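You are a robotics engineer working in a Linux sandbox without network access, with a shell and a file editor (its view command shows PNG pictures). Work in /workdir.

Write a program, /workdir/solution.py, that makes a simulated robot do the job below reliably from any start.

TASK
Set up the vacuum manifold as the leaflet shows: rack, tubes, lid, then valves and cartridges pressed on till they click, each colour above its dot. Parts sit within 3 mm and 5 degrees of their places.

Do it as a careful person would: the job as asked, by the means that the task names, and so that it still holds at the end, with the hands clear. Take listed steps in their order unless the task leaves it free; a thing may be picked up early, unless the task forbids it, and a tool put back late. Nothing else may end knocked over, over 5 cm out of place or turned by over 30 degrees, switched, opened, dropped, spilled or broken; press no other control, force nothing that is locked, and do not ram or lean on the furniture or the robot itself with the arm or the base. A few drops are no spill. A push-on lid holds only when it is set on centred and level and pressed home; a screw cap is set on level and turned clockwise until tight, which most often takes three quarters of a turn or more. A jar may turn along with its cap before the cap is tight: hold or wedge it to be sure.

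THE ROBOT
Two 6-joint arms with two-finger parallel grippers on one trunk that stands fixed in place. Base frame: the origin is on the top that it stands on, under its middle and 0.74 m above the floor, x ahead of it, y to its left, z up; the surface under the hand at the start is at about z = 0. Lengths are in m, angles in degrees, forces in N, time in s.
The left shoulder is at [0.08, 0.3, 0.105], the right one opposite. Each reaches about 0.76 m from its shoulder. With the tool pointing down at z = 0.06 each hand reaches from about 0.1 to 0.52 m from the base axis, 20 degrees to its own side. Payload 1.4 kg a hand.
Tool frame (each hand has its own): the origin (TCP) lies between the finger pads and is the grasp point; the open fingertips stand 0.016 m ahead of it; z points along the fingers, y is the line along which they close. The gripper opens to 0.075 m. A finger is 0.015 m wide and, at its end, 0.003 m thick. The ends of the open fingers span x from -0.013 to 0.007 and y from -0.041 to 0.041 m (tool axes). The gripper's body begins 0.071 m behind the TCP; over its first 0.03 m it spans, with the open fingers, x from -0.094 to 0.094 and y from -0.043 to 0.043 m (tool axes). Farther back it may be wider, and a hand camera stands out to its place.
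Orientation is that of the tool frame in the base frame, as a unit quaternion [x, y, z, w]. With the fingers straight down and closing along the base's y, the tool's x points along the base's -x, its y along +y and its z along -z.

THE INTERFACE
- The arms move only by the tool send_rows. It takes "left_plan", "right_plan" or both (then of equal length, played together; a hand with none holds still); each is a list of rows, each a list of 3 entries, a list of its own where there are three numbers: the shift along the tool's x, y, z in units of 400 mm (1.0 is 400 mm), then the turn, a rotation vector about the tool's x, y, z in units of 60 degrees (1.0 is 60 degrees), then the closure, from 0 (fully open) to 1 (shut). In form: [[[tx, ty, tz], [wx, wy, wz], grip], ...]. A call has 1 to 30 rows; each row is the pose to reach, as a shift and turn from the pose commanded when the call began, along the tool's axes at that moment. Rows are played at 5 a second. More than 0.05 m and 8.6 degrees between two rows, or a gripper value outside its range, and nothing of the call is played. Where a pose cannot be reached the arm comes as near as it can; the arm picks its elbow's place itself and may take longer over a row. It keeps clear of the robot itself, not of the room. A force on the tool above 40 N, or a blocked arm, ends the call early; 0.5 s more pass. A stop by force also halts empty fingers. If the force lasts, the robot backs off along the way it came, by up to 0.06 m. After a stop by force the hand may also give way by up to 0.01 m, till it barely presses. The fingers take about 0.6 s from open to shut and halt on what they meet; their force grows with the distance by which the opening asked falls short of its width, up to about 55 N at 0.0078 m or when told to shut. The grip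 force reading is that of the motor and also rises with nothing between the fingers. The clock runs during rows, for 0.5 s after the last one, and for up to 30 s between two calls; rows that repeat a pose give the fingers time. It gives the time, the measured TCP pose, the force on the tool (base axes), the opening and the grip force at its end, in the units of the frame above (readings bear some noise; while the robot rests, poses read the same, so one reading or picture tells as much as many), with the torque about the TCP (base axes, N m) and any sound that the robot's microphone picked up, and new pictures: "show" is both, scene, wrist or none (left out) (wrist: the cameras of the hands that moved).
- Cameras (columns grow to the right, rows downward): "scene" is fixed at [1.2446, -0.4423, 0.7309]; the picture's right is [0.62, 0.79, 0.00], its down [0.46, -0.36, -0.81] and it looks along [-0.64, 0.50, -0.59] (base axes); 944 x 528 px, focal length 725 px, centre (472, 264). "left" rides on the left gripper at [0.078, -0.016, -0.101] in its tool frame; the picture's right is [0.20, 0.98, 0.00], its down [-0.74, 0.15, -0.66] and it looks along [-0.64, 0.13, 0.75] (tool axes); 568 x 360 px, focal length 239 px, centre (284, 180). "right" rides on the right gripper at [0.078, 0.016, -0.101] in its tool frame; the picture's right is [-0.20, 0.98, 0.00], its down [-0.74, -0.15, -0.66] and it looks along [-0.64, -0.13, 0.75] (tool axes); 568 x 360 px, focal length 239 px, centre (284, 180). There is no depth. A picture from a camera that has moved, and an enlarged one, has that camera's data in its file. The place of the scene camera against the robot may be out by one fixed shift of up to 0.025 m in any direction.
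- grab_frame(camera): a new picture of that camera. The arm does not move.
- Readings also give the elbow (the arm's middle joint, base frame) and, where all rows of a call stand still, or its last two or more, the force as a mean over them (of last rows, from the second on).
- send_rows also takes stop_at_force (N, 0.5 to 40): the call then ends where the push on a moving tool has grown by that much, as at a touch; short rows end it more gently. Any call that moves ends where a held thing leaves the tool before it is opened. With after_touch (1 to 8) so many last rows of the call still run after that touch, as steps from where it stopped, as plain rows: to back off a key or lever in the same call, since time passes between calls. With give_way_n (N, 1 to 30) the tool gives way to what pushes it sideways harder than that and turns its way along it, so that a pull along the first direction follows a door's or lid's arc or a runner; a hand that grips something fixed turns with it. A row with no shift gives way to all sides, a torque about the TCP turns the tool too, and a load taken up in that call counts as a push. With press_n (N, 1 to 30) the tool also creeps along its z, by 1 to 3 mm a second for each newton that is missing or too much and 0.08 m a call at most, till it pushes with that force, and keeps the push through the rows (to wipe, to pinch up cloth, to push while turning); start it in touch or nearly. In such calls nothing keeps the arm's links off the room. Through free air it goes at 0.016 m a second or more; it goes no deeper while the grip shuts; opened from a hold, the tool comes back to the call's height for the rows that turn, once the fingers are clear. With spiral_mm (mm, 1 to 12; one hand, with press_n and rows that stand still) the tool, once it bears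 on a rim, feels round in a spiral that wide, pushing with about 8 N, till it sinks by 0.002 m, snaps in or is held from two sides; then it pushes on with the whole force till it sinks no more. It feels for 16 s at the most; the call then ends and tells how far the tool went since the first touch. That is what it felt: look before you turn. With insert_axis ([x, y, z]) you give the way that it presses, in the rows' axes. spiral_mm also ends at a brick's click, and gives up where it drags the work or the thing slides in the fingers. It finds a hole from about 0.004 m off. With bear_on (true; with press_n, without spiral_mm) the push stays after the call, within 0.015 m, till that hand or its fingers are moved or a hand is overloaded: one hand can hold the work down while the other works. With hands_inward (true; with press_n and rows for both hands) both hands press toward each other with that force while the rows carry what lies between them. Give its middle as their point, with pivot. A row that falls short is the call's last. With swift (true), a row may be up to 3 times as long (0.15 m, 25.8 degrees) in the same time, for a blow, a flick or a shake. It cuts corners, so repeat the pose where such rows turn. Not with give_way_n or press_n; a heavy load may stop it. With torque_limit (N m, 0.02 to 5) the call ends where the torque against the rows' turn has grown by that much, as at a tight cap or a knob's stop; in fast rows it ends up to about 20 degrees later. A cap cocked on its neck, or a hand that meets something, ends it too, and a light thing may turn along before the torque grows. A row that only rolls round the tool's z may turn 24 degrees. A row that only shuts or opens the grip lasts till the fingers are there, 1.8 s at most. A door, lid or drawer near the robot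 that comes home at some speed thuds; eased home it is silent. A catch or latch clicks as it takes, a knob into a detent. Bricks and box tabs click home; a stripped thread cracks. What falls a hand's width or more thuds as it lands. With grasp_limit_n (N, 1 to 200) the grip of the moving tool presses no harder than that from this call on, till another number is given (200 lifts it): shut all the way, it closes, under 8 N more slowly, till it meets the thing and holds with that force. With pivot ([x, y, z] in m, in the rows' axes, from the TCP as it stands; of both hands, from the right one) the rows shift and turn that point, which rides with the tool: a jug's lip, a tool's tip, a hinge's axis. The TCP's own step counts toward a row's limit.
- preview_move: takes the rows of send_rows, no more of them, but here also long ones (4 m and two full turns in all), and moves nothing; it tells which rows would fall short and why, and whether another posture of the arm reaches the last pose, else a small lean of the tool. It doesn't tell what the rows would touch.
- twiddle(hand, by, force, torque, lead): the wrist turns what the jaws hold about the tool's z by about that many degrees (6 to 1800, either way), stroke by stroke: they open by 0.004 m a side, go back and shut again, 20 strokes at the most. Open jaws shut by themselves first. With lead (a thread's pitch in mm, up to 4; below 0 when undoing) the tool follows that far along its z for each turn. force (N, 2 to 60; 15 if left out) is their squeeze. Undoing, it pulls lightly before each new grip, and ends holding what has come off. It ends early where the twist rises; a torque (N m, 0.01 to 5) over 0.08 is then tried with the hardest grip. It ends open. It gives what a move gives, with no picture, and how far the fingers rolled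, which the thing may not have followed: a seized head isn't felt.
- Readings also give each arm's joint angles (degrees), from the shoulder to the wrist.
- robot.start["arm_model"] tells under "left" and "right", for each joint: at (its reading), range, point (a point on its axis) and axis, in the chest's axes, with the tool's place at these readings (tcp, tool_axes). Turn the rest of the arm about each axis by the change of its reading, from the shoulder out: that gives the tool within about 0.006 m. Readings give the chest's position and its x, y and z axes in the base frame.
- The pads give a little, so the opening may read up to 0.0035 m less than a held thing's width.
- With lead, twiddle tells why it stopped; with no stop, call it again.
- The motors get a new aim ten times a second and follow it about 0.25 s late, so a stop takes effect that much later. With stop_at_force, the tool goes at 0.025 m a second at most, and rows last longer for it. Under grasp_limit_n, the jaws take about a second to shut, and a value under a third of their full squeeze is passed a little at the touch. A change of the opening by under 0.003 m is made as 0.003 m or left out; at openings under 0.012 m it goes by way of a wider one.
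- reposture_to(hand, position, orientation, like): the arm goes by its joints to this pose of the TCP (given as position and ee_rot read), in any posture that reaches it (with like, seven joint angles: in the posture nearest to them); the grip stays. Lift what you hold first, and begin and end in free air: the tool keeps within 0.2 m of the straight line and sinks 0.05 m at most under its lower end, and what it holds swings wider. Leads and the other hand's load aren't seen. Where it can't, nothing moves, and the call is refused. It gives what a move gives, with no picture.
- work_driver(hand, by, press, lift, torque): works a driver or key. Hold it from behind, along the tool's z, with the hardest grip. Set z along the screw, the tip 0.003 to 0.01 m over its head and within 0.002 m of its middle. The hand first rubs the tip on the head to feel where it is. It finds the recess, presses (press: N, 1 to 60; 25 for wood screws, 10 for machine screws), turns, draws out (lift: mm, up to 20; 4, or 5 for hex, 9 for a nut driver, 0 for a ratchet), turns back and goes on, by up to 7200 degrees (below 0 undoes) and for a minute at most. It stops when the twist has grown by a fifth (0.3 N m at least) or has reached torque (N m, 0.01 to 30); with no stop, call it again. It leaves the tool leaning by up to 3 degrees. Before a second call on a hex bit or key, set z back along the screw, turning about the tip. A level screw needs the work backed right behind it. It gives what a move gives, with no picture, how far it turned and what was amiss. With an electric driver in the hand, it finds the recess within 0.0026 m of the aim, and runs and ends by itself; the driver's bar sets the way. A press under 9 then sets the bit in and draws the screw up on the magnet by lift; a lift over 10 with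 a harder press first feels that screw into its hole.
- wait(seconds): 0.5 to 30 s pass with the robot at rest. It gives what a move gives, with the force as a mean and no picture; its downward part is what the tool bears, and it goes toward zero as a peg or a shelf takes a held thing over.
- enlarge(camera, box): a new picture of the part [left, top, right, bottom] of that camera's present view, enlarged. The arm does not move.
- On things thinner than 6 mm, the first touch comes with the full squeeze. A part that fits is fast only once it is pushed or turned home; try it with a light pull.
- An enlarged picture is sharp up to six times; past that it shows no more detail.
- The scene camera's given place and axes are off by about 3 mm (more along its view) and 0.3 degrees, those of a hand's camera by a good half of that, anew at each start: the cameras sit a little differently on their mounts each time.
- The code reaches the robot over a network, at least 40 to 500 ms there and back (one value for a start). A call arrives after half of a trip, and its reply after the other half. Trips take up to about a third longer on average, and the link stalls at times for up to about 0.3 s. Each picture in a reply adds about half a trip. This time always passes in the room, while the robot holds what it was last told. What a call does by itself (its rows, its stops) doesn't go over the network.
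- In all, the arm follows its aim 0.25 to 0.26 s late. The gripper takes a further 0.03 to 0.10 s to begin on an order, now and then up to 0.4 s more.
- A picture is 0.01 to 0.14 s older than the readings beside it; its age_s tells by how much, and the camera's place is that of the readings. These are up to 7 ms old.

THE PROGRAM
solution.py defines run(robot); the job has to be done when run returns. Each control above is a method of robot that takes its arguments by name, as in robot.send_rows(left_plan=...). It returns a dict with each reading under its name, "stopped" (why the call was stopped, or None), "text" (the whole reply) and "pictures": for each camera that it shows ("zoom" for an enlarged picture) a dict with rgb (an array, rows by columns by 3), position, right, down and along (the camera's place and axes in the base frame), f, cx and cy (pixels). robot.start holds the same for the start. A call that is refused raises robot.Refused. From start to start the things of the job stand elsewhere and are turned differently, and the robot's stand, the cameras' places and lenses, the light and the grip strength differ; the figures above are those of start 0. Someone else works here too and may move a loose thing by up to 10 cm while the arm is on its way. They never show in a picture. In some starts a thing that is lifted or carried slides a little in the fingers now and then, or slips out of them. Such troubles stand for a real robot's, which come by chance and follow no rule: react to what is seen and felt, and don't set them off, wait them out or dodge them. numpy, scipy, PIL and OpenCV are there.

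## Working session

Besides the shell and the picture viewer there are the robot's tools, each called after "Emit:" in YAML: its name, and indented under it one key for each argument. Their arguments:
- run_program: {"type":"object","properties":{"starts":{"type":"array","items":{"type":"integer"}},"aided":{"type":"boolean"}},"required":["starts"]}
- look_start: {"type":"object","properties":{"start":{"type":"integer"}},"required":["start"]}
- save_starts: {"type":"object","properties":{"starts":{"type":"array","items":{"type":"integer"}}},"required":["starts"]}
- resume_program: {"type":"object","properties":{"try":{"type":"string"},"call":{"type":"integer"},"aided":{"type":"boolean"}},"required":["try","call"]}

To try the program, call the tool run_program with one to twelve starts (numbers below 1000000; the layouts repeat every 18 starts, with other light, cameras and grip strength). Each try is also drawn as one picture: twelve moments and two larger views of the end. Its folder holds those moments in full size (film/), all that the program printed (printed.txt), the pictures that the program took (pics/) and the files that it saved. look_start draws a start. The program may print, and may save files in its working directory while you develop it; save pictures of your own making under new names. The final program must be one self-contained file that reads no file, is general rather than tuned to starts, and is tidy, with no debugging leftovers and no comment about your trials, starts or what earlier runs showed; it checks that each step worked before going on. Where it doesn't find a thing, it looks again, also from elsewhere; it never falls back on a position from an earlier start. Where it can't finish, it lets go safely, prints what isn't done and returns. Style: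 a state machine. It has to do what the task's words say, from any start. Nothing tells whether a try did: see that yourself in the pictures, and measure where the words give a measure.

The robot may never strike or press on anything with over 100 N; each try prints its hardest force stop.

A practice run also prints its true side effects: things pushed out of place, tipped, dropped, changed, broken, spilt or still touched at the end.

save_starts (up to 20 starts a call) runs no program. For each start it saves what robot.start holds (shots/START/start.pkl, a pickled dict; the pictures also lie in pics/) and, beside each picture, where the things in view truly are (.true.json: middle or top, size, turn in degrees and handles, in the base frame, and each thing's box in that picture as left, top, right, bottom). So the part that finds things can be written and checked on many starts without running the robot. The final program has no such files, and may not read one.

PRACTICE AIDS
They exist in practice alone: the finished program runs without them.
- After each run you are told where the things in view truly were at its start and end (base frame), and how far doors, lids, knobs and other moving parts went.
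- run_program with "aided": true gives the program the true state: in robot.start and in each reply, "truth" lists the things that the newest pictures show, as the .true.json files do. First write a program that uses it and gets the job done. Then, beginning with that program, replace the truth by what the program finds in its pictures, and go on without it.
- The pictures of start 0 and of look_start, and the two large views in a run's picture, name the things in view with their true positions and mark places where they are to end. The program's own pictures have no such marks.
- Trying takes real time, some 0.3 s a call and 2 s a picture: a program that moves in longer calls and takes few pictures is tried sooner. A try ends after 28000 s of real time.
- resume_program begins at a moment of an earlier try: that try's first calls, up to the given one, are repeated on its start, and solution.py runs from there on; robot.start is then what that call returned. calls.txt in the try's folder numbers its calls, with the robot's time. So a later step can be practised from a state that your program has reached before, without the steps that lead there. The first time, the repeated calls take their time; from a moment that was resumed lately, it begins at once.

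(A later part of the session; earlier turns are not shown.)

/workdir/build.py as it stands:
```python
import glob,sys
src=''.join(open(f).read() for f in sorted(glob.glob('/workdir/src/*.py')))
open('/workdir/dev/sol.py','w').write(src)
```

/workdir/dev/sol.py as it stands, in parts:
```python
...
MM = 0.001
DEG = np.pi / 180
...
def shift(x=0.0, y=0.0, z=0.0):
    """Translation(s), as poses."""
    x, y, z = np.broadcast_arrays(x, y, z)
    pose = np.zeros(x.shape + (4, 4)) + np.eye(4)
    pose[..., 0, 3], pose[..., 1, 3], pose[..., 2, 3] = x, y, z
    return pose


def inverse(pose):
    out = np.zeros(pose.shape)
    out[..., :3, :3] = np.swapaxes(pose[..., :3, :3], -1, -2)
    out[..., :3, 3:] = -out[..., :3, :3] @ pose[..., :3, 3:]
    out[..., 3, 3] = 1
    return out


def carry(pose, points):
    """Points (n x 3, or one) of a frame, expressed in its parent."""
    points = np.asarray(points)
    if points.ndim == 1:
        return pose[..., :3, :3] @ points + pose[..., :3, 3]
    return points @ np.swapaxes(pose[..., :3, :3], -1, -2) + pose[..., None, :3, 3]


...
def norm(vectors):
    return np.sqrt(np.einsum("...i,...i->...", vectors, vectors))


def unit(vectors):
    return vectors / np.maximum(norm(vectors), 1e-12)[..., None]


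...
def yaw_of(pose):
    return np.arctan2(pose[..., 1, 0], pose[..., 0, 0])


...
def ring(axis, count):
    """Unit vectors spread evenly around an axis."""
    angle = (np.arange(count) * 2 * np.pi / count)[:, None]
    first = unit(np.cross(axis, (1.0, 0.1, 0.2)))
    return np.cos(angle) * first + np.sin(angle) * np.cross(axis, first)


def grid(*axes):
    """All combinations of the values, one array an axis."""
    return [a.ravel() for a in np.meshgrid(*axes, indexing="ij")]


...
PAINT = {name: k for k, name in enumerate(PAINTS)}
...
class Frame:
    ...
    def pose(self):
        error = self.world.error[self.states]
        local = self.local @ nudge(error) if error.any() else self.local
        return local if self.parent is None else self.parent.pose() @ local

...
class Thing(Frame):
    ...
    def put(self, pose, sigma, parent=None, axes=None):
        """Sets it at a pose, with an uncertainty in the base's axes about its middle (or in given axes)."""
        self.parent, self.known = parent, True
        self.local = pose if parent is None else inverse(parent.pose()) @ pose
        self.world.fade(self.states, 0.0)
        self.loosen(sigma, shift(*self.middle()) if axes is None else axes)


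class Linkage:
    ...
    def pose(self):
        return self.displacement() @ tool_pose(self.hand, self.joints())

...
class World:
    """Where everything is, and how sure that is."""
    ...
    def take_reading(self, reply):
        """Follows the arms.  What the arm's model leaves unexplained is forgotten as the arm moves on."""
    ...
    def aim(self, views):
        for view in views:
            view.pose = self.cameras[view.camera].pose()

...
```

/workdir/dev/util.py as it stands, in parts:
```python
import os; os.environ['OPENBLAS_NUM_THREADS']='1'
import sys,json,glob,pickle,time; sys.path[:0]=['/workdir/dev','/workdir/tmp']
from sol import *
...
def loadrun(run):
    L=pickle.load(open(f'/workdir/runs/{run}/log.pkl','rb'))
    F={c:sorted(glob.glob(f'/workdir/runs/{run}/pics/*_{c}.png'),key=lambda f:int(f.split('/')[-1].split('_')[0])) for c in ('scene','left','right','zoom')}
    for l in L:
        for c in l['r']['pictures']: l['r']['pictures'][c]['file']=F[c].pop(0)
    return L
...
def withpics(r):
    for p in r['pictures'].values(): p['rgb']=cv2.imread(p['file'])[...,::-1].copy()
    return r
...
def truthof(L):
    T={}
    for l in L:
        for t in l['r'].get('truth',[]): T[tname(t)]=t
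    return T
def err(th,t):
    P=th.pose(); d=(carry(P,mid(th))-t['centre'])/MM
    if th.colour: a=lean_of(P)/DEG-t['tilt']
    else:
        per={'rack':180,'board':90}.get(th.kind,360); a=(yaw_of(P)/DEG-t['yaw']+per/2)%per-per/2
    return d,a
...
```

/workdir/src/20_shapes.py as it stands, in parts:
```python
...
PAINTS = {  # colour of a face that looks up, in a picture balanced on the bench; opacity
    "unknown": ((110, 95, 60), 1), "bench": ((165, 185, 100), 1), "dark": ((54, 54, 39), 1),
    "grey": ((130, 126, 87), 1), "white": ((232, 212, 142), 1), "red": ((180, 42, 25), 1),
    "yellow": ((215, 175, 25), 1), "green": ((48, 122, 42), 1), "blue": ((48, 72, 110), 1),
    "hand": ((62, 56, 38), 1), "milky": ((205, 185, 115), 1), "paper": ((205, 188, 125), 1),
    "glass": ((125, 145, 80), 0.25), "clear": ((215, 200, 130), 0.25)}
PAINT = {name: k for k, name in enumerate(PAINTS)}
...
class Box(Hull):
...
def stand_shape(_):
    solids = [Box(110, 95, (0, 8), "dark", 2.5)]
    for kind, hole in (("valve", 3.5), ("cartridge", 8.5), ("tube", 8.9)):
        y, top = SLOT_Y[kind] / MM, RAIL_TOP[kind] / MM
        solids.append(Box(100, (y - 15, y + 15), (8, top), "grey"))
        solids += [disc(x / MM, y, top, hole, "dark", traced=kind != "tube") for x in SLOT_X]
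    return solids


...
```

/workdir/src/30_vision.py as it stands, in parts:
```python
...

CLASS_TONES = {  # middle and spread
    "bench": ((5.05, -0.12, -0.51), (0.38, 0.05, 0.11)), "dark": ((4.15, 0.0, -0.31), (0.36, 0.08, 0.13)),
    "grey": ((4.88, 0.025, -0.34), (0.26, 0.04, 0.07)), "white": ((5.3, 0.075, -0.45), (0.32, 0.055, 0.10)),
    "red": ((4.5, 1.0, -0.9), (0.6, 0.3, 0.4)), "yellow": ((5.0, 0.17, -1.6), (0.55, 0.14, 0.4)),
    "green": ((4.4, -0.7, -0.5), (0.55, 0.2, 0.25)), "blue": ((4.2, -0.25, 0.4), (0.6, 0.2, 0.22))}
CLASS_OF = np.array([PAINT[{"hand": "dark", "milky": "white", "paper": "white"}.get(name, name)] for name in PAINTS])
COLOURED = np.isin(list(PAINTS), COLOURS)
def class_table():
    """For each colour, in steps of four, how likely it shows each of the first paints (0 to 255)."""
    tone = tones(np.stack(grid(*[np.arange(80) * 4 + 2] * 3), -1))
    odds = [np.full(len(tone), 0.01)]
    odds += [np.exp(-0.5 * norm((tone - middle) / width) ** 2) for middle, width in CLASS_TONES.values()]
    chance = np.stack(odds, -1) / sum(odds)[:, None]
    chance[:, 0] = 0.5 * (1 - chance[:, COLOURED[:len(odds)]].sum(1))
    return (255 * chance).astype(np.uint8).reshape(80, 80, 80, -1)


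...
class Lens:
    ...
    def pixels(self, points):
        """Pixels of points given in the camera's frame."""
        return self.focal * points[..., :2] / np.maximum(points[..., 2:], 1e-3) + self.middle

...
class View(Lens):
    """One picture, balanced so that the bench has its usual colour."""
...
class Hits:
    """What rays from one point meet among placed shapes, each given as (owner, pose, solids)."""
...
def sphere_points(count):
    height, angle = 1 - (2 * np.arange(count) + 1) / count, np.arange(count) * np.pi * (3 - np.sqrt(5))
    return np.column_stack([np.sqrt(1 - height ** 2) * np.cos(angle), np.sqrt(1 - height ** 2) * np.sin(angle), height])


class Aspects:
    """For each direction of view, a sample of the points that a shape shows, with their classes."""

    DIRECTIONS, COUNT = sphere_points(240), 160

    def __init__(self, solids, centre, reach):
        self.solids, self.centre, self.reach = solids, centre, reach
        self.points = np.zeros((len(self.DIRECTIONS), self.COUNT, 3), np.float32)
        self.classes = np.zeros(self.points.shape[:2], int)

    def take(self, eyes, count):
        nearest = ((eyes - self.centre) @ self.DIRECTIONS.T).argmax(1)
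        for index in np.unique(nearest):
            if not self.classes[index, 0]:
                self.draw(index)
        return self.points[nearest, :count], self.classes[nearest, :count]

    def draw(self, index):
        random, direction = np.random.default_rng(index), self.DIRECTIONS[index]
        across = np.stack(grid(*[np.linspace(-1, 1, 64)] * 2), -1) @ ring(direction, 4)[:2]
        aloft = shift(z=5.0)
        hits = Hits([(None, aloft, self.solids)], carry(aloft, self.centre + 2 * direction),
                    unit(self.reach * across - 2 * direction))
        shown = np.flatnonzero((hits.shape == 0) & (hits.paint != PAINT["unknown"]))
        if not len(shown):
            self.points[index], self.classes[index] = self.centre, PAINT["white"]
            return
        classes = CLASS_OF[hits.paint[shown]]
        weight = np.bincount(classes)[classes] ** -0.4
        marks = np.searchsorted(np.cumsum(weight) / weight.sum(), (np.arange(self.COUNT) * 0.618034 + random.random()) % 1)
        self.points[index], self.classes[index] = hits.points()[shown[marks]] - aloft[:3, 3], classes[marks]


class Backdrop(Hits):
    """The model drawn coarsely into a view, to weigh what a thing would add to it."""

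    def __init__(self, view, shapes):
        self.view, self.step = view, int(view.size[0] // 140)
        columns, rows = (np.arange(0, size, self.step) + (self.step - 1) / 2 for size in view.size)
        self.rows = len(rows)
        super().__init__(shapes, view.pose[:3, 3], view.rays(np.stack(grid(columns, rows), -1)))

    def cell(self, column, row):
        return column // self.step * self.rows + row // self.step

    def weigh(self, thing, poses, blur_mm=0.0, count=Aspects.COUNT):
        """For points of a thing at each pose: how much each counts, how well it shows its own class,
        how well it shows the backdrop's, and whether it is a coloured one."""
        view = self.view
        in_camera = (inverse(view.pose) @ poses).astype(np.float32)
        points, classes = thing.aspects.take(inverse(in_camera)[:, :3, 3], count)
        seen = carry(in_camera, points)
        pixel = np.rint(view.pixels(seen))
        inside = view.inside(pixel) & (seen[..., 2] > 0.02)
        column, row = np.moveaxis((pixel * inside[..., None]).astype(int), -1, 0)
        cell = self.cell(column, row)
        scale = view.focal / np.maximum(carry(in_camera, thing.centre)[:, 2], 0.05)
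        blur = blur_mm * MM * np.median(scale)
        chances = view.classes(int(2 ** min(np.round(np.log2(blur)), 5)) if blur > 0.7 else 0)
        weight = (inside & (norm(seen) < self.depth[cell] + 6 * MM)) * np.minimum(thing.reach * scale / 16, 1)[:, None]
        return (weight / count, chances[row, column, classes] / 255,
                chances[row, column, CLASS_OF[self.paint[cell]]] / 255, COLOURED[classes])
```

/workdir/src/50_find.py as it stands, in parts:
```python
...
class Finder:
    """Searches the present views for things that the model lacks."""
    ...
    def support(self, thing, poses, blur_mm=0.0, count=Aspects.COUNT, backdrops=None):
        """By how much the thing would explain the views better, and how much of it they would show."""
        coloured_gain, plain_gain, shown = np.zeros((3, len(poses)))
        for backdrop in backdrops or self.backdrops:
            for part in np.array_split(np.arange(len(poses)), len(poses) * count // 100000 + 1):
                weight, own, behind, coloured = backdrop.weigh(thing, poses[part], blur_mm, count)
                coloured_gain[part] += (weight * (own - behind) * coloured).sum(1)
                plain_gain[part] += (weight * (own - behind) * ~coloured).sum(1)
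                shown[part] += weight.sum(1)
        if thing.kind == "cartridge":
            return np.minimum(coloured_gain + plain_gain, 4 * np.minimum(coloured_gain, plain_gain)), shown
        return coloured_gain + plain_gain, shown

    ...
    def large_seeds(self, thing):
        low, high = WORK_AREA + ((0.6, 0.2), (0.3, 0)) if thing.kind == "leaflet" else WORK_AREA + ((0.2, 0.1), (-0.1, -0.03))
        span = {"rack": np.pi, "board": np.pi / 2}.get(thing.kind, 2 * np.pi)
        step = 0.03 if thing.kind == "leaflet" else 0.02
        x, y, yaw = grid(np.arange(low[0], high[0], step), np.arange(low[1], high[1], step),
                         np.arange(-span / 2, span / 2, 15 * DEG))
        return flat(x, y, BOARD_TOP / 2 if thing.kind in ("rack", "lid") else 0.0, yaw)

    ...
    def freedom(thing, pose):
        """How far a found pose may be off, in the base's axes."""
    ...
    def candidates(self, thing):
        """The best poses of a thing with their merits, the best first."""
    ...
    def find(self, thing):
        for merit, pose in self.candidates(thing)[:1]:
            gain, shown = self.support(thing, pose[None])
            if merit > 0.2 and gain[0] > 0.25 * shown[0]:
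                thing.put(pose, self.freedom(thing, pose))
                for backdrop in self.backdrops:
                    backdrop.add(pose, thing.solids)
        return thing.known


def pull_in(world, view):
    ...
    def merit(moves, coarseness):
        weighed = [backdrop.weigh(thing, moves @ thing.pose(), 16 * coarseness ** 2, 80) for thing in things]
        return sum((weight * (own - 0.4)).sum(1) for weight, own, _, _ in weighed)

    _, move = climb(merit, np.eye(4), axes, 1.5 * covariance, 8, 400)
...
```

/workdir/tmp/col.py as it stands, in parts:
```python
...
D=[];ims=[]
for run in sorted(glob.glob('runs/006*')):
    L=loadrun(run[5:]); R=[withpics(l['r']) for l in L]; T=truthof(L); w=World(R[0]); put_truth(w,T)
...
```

View /workdir/tmp/m.png

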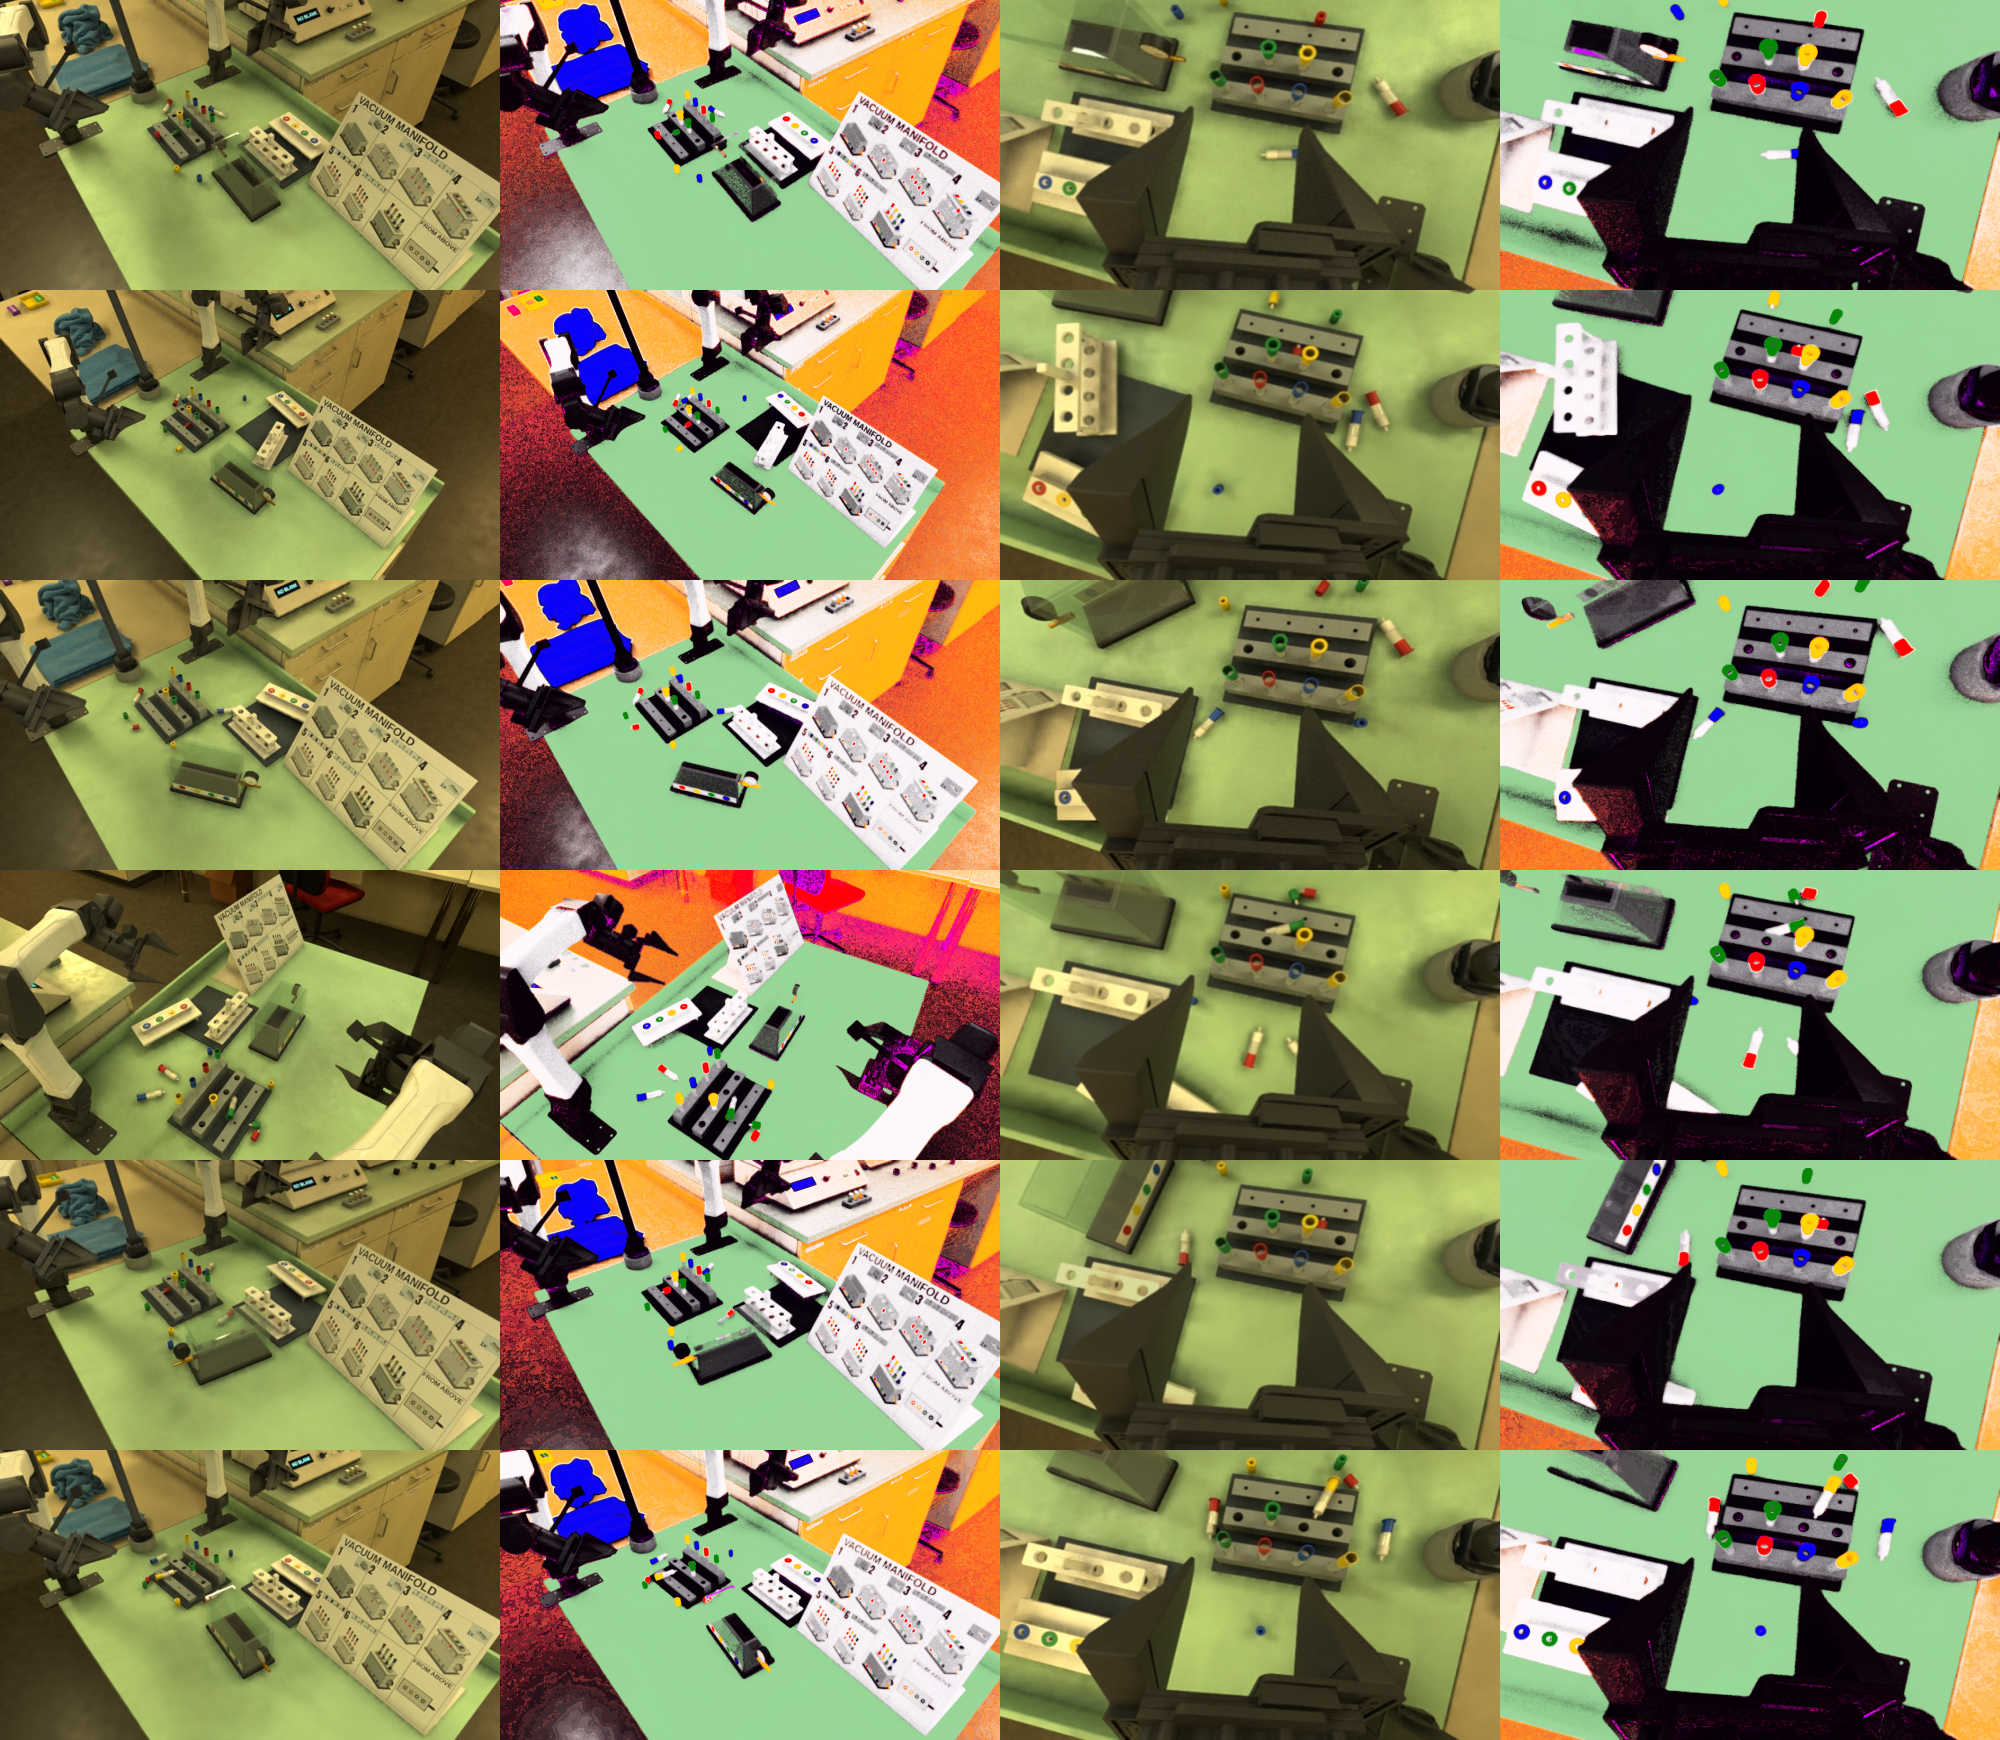

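```bash
cd /workdir && python3 - <<'E'
s=open('src/30_vision.py').read()
s=s.replace('''CLASS_TONES = {  # middle and spread
''','''CLASS_TONES = {  # middle and spread
    "unknown": ((4.7, 0.27, -0.7), (0.7, 0.08, 0.15)),
''')
s=s.replace('''    odds = [np.full(len(tone), 0.01)]
    odds += [np.exp(-0.5 * norm((tone - middle) / width) ** 2) for middle, width in CLASS_TONES.values()]
''','''    odds = [np.exp(-0.5 * norm((tone - middle) / width) ** 2) for middle, width in CLASS_TONES.values()]
    odds[0] += 0.005
''')
s=s.replace('''{"hand": "dark", "milky": "white", "paper": "white"}.get(name, name)] for name in PAINTS])''','''{"hand": "dark", "shade": "dark", "milky": "white", "paper": "white"}.get(name, name)]
                     for name in PAINTS])''')
open('src/30_vision.py','w').write(s)
s=open('src/20_shapes.py').read()
s=s.replace('''    "glass": ((125''','''    "shade": ((88, 85, 55), 1), "glass": ((125''')
s=s.replace('''        solids.append(Box(100, (y - 15, y + 15), (8, top), "grey"))
''','''        solids.append(Box(100, (y - 15, y + 15), (8, top - 0.05), "shade"))
        solids.append(Box(100, (y - 15, y + 15), (top - 0.05, top), "grey", traced=False, hard=False))
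''')
open('src/20_shapes.py','w').write(s)
E
python3 build.py; sed -i 's/; pickle.dump(out,open(f.tmp\/det{n}.pkl.,.wb.))//' tmp/det.py; python3 tmp/det.py 22 | sed 's/np.float64//g; s/array//g'
```

```text
stand [((0.49), ([312.,  27.]), 1), ((0.37), ([313.,  29.]), 173), ((0.35), ([604., 244.]), 128), ((0.32), ([572., 218.]), -103)]
leaflet [((0.55), ([953., 261.]), 164), ((0.52), ([856., 205.]), -167), ((0.47), ([1018.,  278.]), 144), ((0.45), ([855., 380.]), 149)]
tank [((0.61), ([584., 243.]), -42), ((0.57), ([589., 264.]), 141), ((0.54), ([567., 259.]), -13), ((0.48), ([619., 261.]), 119)]
lid [((0.73), ([249., 291.]), -64), ((0.65), ([254., 279.]), 123), ((0.5), ([742., 247.]), 130), ((0.49), ([720., 266.]), -44), ((-0.71), ([584., 243.]), -42)]
rack [((0.69), ([679., 280.]), -52), ((0.64), ([701., 280.]), -33), ((0.58), ([565., 191.]), -16), ((0.55), ([679., 290.]), -58), ((-0.47), ([584., 243.]), -42)]
board [((0.15), ([587., 100.]), 14), ((0.15), ([562., 118.]), -23), ((0.14), ([559., 240.]), 0), ((0.1), ([583., 222.]), -41)]
board [((0.23), ([585.,  94.,   4.]), 0), ((0.14), ([615., 269.,   4.]), 0), ((0.13), ([588., 251.,   4.]), 0), ((0.06), ([575., 332.,   4.]), 0)]
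red tube [((1.51), ([246., -60.,  19.]), 85), ((1.5), ([318., -66.,  22.]), 89), ((1.23), ([457.,  30.,  10.]), 88), ((1.08), ([ 281., -101.,   17.]), 89)]
yellow tube [((2.3), ([262.,  -7.,  21.]), 84), ((2.26), ([192., -17.,  23.]), 87), ((2.23), ([191., -23.,  21.]), 86), ((2.18), ([194., -31.,  27.]), 93)]
green tube [((1.45), ([277.,  52.,  18.]), 87), ((1.39), ([283., -76.,  15.]), 88), ((1.31), ([354., -87.,  17.]), 92), ((1.27), ([205.,  50.,  17.]), 89)]
blue tube [((1.49), ([ 357., -172.,    9.]), 90), ((1.41), ([ 356., -169.,   11.]), 92), ((1.39), ([ 399., -113.,   10.]), 89), ((1.23), ([ 372., -178.,   11.]), 92)]
red cartridge [((1.22), ([471.,  87.,  10.]), 84), ((0.28), ([557., -27.,  17.]), 103), ((0.0), ([173., 358.,  18.]), 91), ((0.0), ([130., 371.,  11.]), 86)]
yellow cartridge [((0.41), ([557., -23.,  17.]), 65), ((0.21), ([637.,  64.,  12.]), 92), ((0.04), ([150., 316.,  14.]), 73), ((0.02), ([130., 368.,   9.]), 88)]
green cartridge [((0.03), ([786., 203., 144.]), 82), ((0.0), ([272., 258.,  18.]), 86), ((0.0), ([249., 257.,  16.]), 81), ((-0.01), ([659., 345.,  10.]), 85)]
blue cartridge [((0.38), ([-810.,  -85.,   18.]), 63), ((0.36), ([-850.,  -74.,   12.]), 78), ((0.33), ([-784.,  -94.,   20.]), 61), ((0.2), ([-863.,  -71.,   12.]), 81)]
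red valve [((0.33), ([353.,  49.,   7.]), 93), ((0.31), ([351.,  48.,   7.]), 92), ((0.3), ([347.,  45.,   7.]), 94), ((0.29), ([349.,  46.,   7.]), 94)]
yellow valve [((1.45), ([365.,  -5.,  23.]), 0), ((0.91), ([364.,  -8.,  25.]), 67), ((0.81), ([365.,  -7.,  23.]), 79), ((0.81), ([366.,  -3.,  24.]), 101)]
green valve [((1.31), ([320., -80.,  14.]), 0), ((0.93), ([315., -77.,  16.]), 76), ((0.92), ([314., -77.,  17.]), 76), ((0.75), ([322., -77.,  15.]), 88)]
blue valve [((1.14), ([175.,  50.,  13.]), 2), ((0.46), ([ 16., -50.,  81.]), 68), ((0.45), ([-32., -39.,  87.]), 102), ((0.44), ([ 16., -47.,  83.]), 78)]
006_start22 [2.09 0.48 0.53 7.8 ] [1195. 2086.] ['stand [16.  4. -0.] 0', 'tank [ -2. 202.  -0.] -51', 'lid [24.  1.  3.] -0', 'rack [126. 112.  -5.] -51', 'board missing', 'red tube [ -71. -142.  -39.] 83', 'yellow tube [ 50. -88. -37.] 83', 'green tube [-90. -30. -41.] 88', 'blue tube [  94. -254.  -49.] 90', 'red cartridge [15.  3.  1.] -4', 'yellow cartridge missing', 'green cartridge missing', 'blue cartridge [-1184.    43.     9.] -23', 'red valve [ 83. 116. -16.] 93', 'yellow valve [15.  4.  0.] 0', 'green valve [15.  5. -1.] 0', 'blue valve [15.  6. -2.] 2']
```

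View /workdir/tmp/m.png

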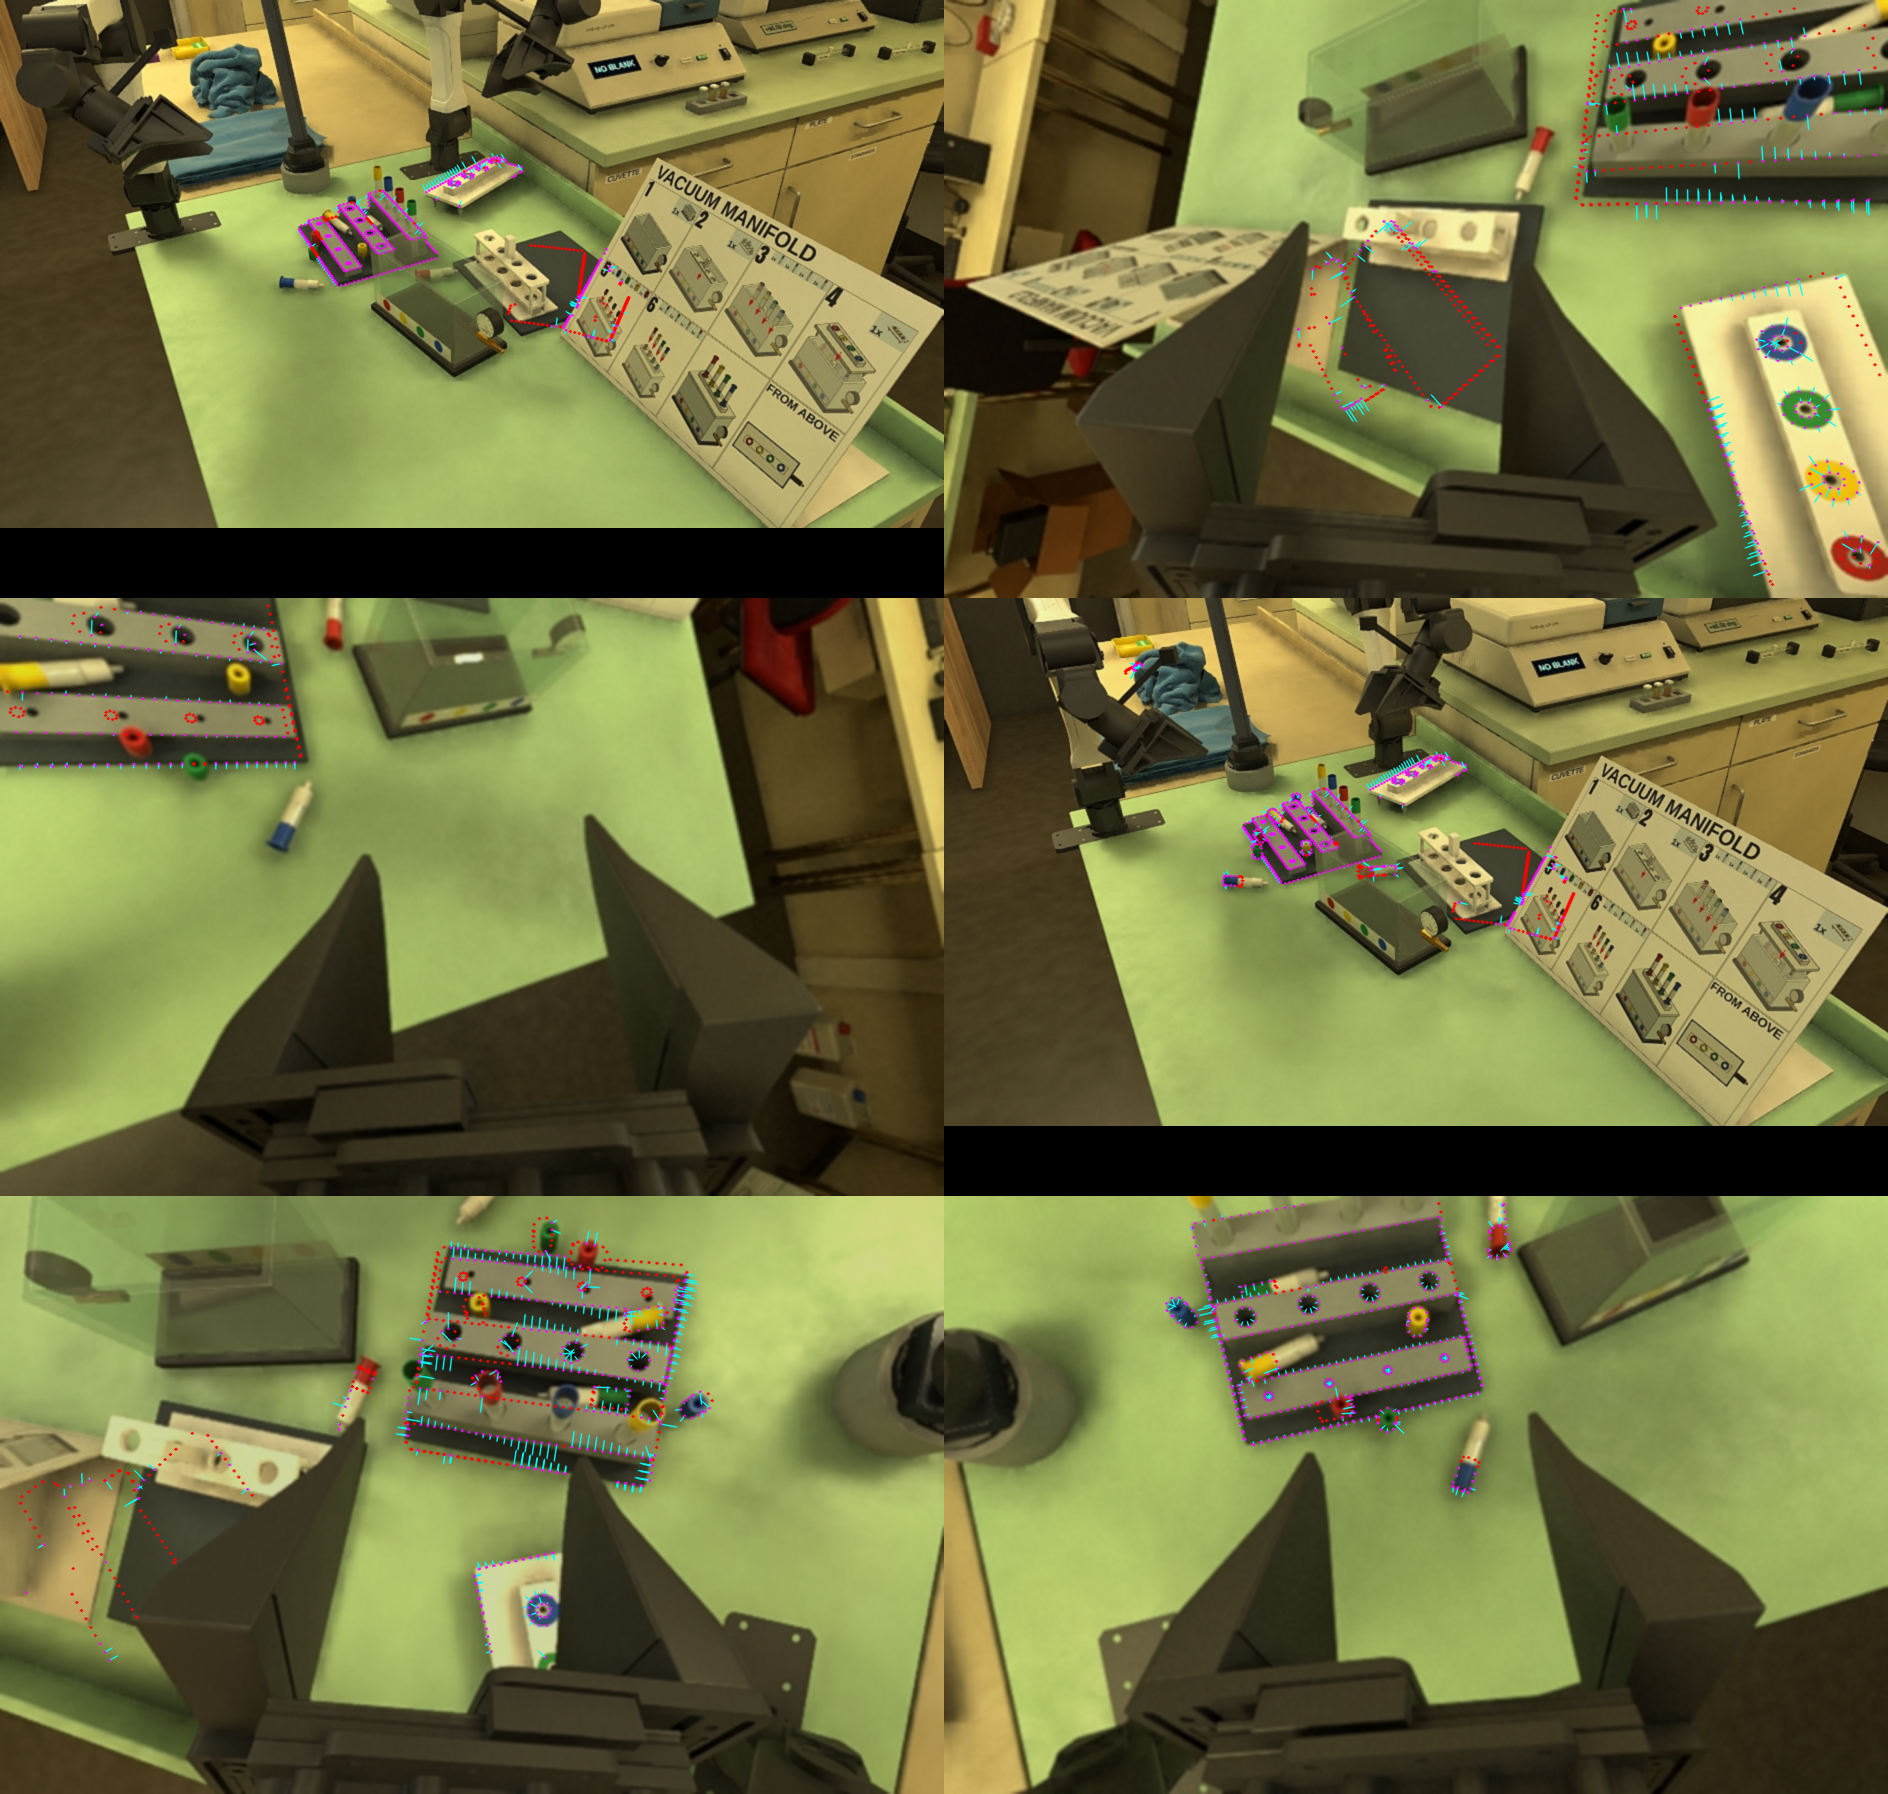

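```bash
cd /workdir && python3 - <<'E'
s=open('src/30_vision.py').read()
a=s.index('class Aspects:'); b=s.index('class Backdrop')
s=s[:a]+'''class Aspects:
    """For each direction of view, points that a shape shows, with their classes, and points just
    outside of it, with the negative of the class that has to end before them."""

    DIRECTIONS, COUNT, SIZE = sphere_points(300), 240, 80

    def __init__(self, solids, centre, reach):
        self.solids, self.centre, self.reach = solids, centre, reach
        self.points = np.zeros((len(self.DIRECTIONS), self.COUNT, 3), np.float32)
        self.classes = np.zeros(self.points.shape[:2], np.int8)

    def take(self, eyes, count):
        nearest = ((eyes - self.centre) @ self.DIRECTIONS.T).argmax(1)
        for index in np.unique(nearest):
            if not self.classes[index, 0]:
                self.draw(index)
        return self.points[nearest, :count], self.classes[nearest, :count]

    def draw(self, index):
        direction, border, aloft = self.DIRECTIONS[index], 3.5 * MM + 0.06 * self.reach, shift(z=5.0)
        steps = np.linspace(-1, 1, self.SIZE) * (self.reach + border)
        hits = Hits([(None, aloft, self.solids)], carry(aloft, self.centre + 2 * direction),
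                    unit(np.stack(grid(steps, steps), -1) @ ring(direction, 4)[:2] - 2 * direction))
        gap, nearest = ndimage.distance_transform_edt((hits.shape < 0).reshape(self.SIZE, -1), steps[1] - steps[0],
                                                      return_indices=True)
        gap, nearest = gap.ravel(), (nearest[0] * self.SIZE + nearest[1]).ravel()
        classes = CLASS_OF[hits.paint[nearest]] * np.select([gap == 0, np.abs(gap / border - 0.75) < 0.3], [1, -1])
        shown = np.flatnonzero(classes)
        if not len(shown):
            self.points[index], self.classes[index] = self.centre, PAINT["white"]
            return
        inner = np.maximum(classes[shown], 0)
        weight = np.bincount(inner)[inner] ** -0.4
        weight[inner == 0] *= 0.5 * weight[inner > 0].sum() / weight[inner == 0].sum()
        marks = shown[np.searchsorted(np.cumsum(weight) / weight.sum(), np.arange(self.COUNT) * 0.618034 % 1)]
        hits.depth = hits.depth[nearest]
        self.points[index], self.classes[index] = hits.points()[marks] - aloft[:3, 3], classes[marks]


'''+s[b:]
a=s.index('    def weigh(')
s=s[:a]+'''    def weigh(self, thing, poses, blur_mm=0.0, count=Aspects.COUNT):
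        """For the points of a thing at each pose: by how much each explains the view better than the
        backdrop does, by how much it could at best, and whether it is a coloured one."""
        view = self.view
        in_camera = (inverse(view.pose) @ poses).astype(np.float32)
        points, classes = thing.aspects.take(inverse(in_camera)[:, :3, 3], count)
        seen = carry(in_camera, points)
        pixel = np.rint(view.pixels(seen))
        inside = view.inside(pixel) & (seen[..., 2] > 0.02)
        column, row = np.moveaxis((pixel * inside[..., None]).astype(int), -1, 0)
        cell = self.cell(column, row)
        scale = view.focal / np.maximum(carry(in_camera, thing.centre)[:, 2], 0.05)
        blur = blur_mm * MM * np.median(scale)
        chances = view.classes(int(2 ** min(np.round(np.log2(blur)), 5)) if blur > 0.7 else 0)
        weight = (inside & (norm(seen) < self.depth[cell] + 6 * MM + 0.1 * (classes < 0) * thing.reach)) * 1.5 / count
        weight *= np.minimum(thing.reach * scale / 16, 1)[:, None]
        behind = CLASS_OF[self.paint[cell]]
        own = chances[row, column, np.abs(classes)] / 255
        gain = np.where(classes > 0, own - chances[row, column, behind] / 255, -own * (behind != -classes) * (behind > 0))
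        return weight * gain, weight * (classes > 0), COLOURED[np.abs(classes)]
'''
open('src/30_vision.py','w').write(s)
s=open('src/50_find.py').read()
s=s.replace('''                weight, own, behind, coloured = backdrop.weigh(thing, poses[part], blur_mm, count)
                coloured_gain[part] += (weight * (own - behind) * coloured).sum(1)
                plain_gain[part] += (weight * (own - behind) * ~coloured).sum(1)
''','''                gain, weight, coloured = backdrop.weigh(thing, poses[part], blur_mm, count)
                coloured_gain[part] += (gain * coloured).sum(1)
                plain_gain[part] += (gain * ~coloured).sum(1)
''')
s=s.replace('''        weighed = [backdrop.weigh(thing, moves @ thing.pose(), 16 * coarseness ** 2, 80) for thing in things]
        return sum((weight * (own - 0.4)).sum(1) for weight, own, _, _ in weighed)
''','''        return sum(backdrop.weigh(thing, moves @ thing.pose(), 16 * coarseness ** 2, 100)[0].sum(1) for thing in things)
''')
s=s.replace('''{"rack": np.pi, "board": np.pi / 2}''','''{"rack": np.pi, "board": np.pi / 2, "leaflet": np.pi / 3}''')
s=s.replace('''                thing.put(pose, self.freedom(thing, pose))
''','''                thing.put(pose, self.freedom(thing, pose) * ((1,) * 6 if thing.colour else (10, 10, 1, 1, 1, 2)))
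''')
open('src/50_find.py','w').write(s)
E
python3 build.py; cat > tmp/det1.py <<'E'
import sys; sys.path.insert(0,'/workdir/dev')
from util import *
ims=[]
for run in sorted(glob.glob('runs/006*')):
    L=loadrun(run[5:]); R=[withpics(l['r']) for l in L]; T=truthof(L); w=World(R[0]); t0=time.time()
    V=lambda r,c,k=None: View(c,r['pictures'][k or c],w.balances[c])
    w.take_reading(R[5]); views=[V(R[5],'scene')]; w.aim(views); f=Finder(w,views); s=run[-2:]
    for th in w.large:
        c=f.candidates(th); f.find(th); s+=' %s %.2f/%.2f'%(th.name[:3],c[0][0],c[1][0])
        if not th.known: s+=' MISS'
        elif th.name in T:
            d,a=err(th,T[th.name]); d0=err(w.stand,T['stand'])[0]
            if norm(d-d0)>15 or abs(a)>8: s+=' BAD%s%.0f'%((d-d0).round(),a)
        else: s+=' %s %.0f'%((th.pose()[:2,3]*1000-err(w.stand,T['stand'])[0][:2]).round(),yaw_of(th.pose())/DEG)
    print(s)
E
python3 tmp/det1.py
```

```text
18 sta 0.58/0.49 lea 0.40/0.28 [885. 194.] -5 tan 0.42/0.34 BAD[ -4. 191.   0.]-178 lid 0.74/0.57 BAD[-17.   3. -10.]-1 rac 0.55/0.31 BAD[-20.   9. -12.]1 boa 0.12/0.04 MISS
20 sta 0.64/0.53 lea 0.47/0.38 [912. 122.] -3 tan 0.51/0.45 BAD[-163.  292.    0.]94 lid 0.71/0.46 rac 0.78/0.55 boa 0.21/0.19 BAD[12. 22. -0.]43
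22 sta 0.49/0.34 lea 0.38/0.28 [885. 188.] 6 tan 0.45/0.44 BAD[-39. 219.  -0.]-24 lid 0.72/0.58 rac 0.65/0.43 boa 0.10/0.03 MISS
23 sta 0.57/0.56 lea 0.51/0.42 [885. 167.] -2 tan 0.55/0.51 BAD[-47. 285.   0.]-29 lid 0.73/0.58 rac 0.81/0.67 boa 0.03/0.03 MISS
25 sta 0.57/0.45 lea 0.52/0.33 [801. 140.] -2 tan 0.48/0.42 BAD[  6. 246.  -0.]-6 lid 0.62/0.48 rac 0.65/0.60 boa 0.01/0.01 MISS
26 sta 0.59/0.46 lea 0.39/0.32 [850. 167.] 5 tan 0.54/0.33 lid 0.40/0.40 BAD[-20.  -0. -11.]-3 rac 0.72/0.48 BAD[-18.   2.  -9.]-3 boa 0.14/0.13 MISS
27 sta 0.73/0.60 lea 0.35/0.26 [848. 177.] -3 tan 0.52/0.48 BAD[-65. 243.  -0.]9 lid 0.86/0.65 rac 0.72/0.63 boa 0.10/0.01 MISS
28 sta 0.59/0.47 lea 0.50/0.42 [901. 112.] 5 tan 0.53/0.42 BAD[-85. 266.   0.]91 lid 0.77/0.61 rac 0.78/0.61 boa 0.13/0.12 MISS
29 sta 0.65/0.44 lea 0.46/0.34 [894. 196.] -2 tan 0.52/0.51 BAD[-33. 298.   0.]91 lid 0.64/0.52 rac 0.60/0.33 boa 0.09/0.05 MISS
30 sta 0.61/0.53 lea 0.48/0.36 [861. 135.] 2 tan 0.37/0.33 BAD[37. -6.  0.]175 lid 0.49/0.48 BAD[   6. -125.   -4.]177 rac 0.46/0.45 BAD[-28. 133.  -6.]0 boa 0.11/0.04 MISS
32 sta 0.62/0.51 lea 0.49/0.36 [884. 129.] -4 tan 0.33/0.31 BAD[-57. 280.  -0.]20 lid 0.66/0.53 BAD[-12.  13. -14.]-1 rac 0.73/0.55 boa 0.07/0.05 MISS
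35 sta 0.68/0.58 lea 0.45/0.36 [886. 171.] -7 tan 0.45/0.42 BAD[-51. 204.  -0.]-1 lid 0.84/0.62 rac 0.82/0.62 boa 0.11/0.11 MISS
```

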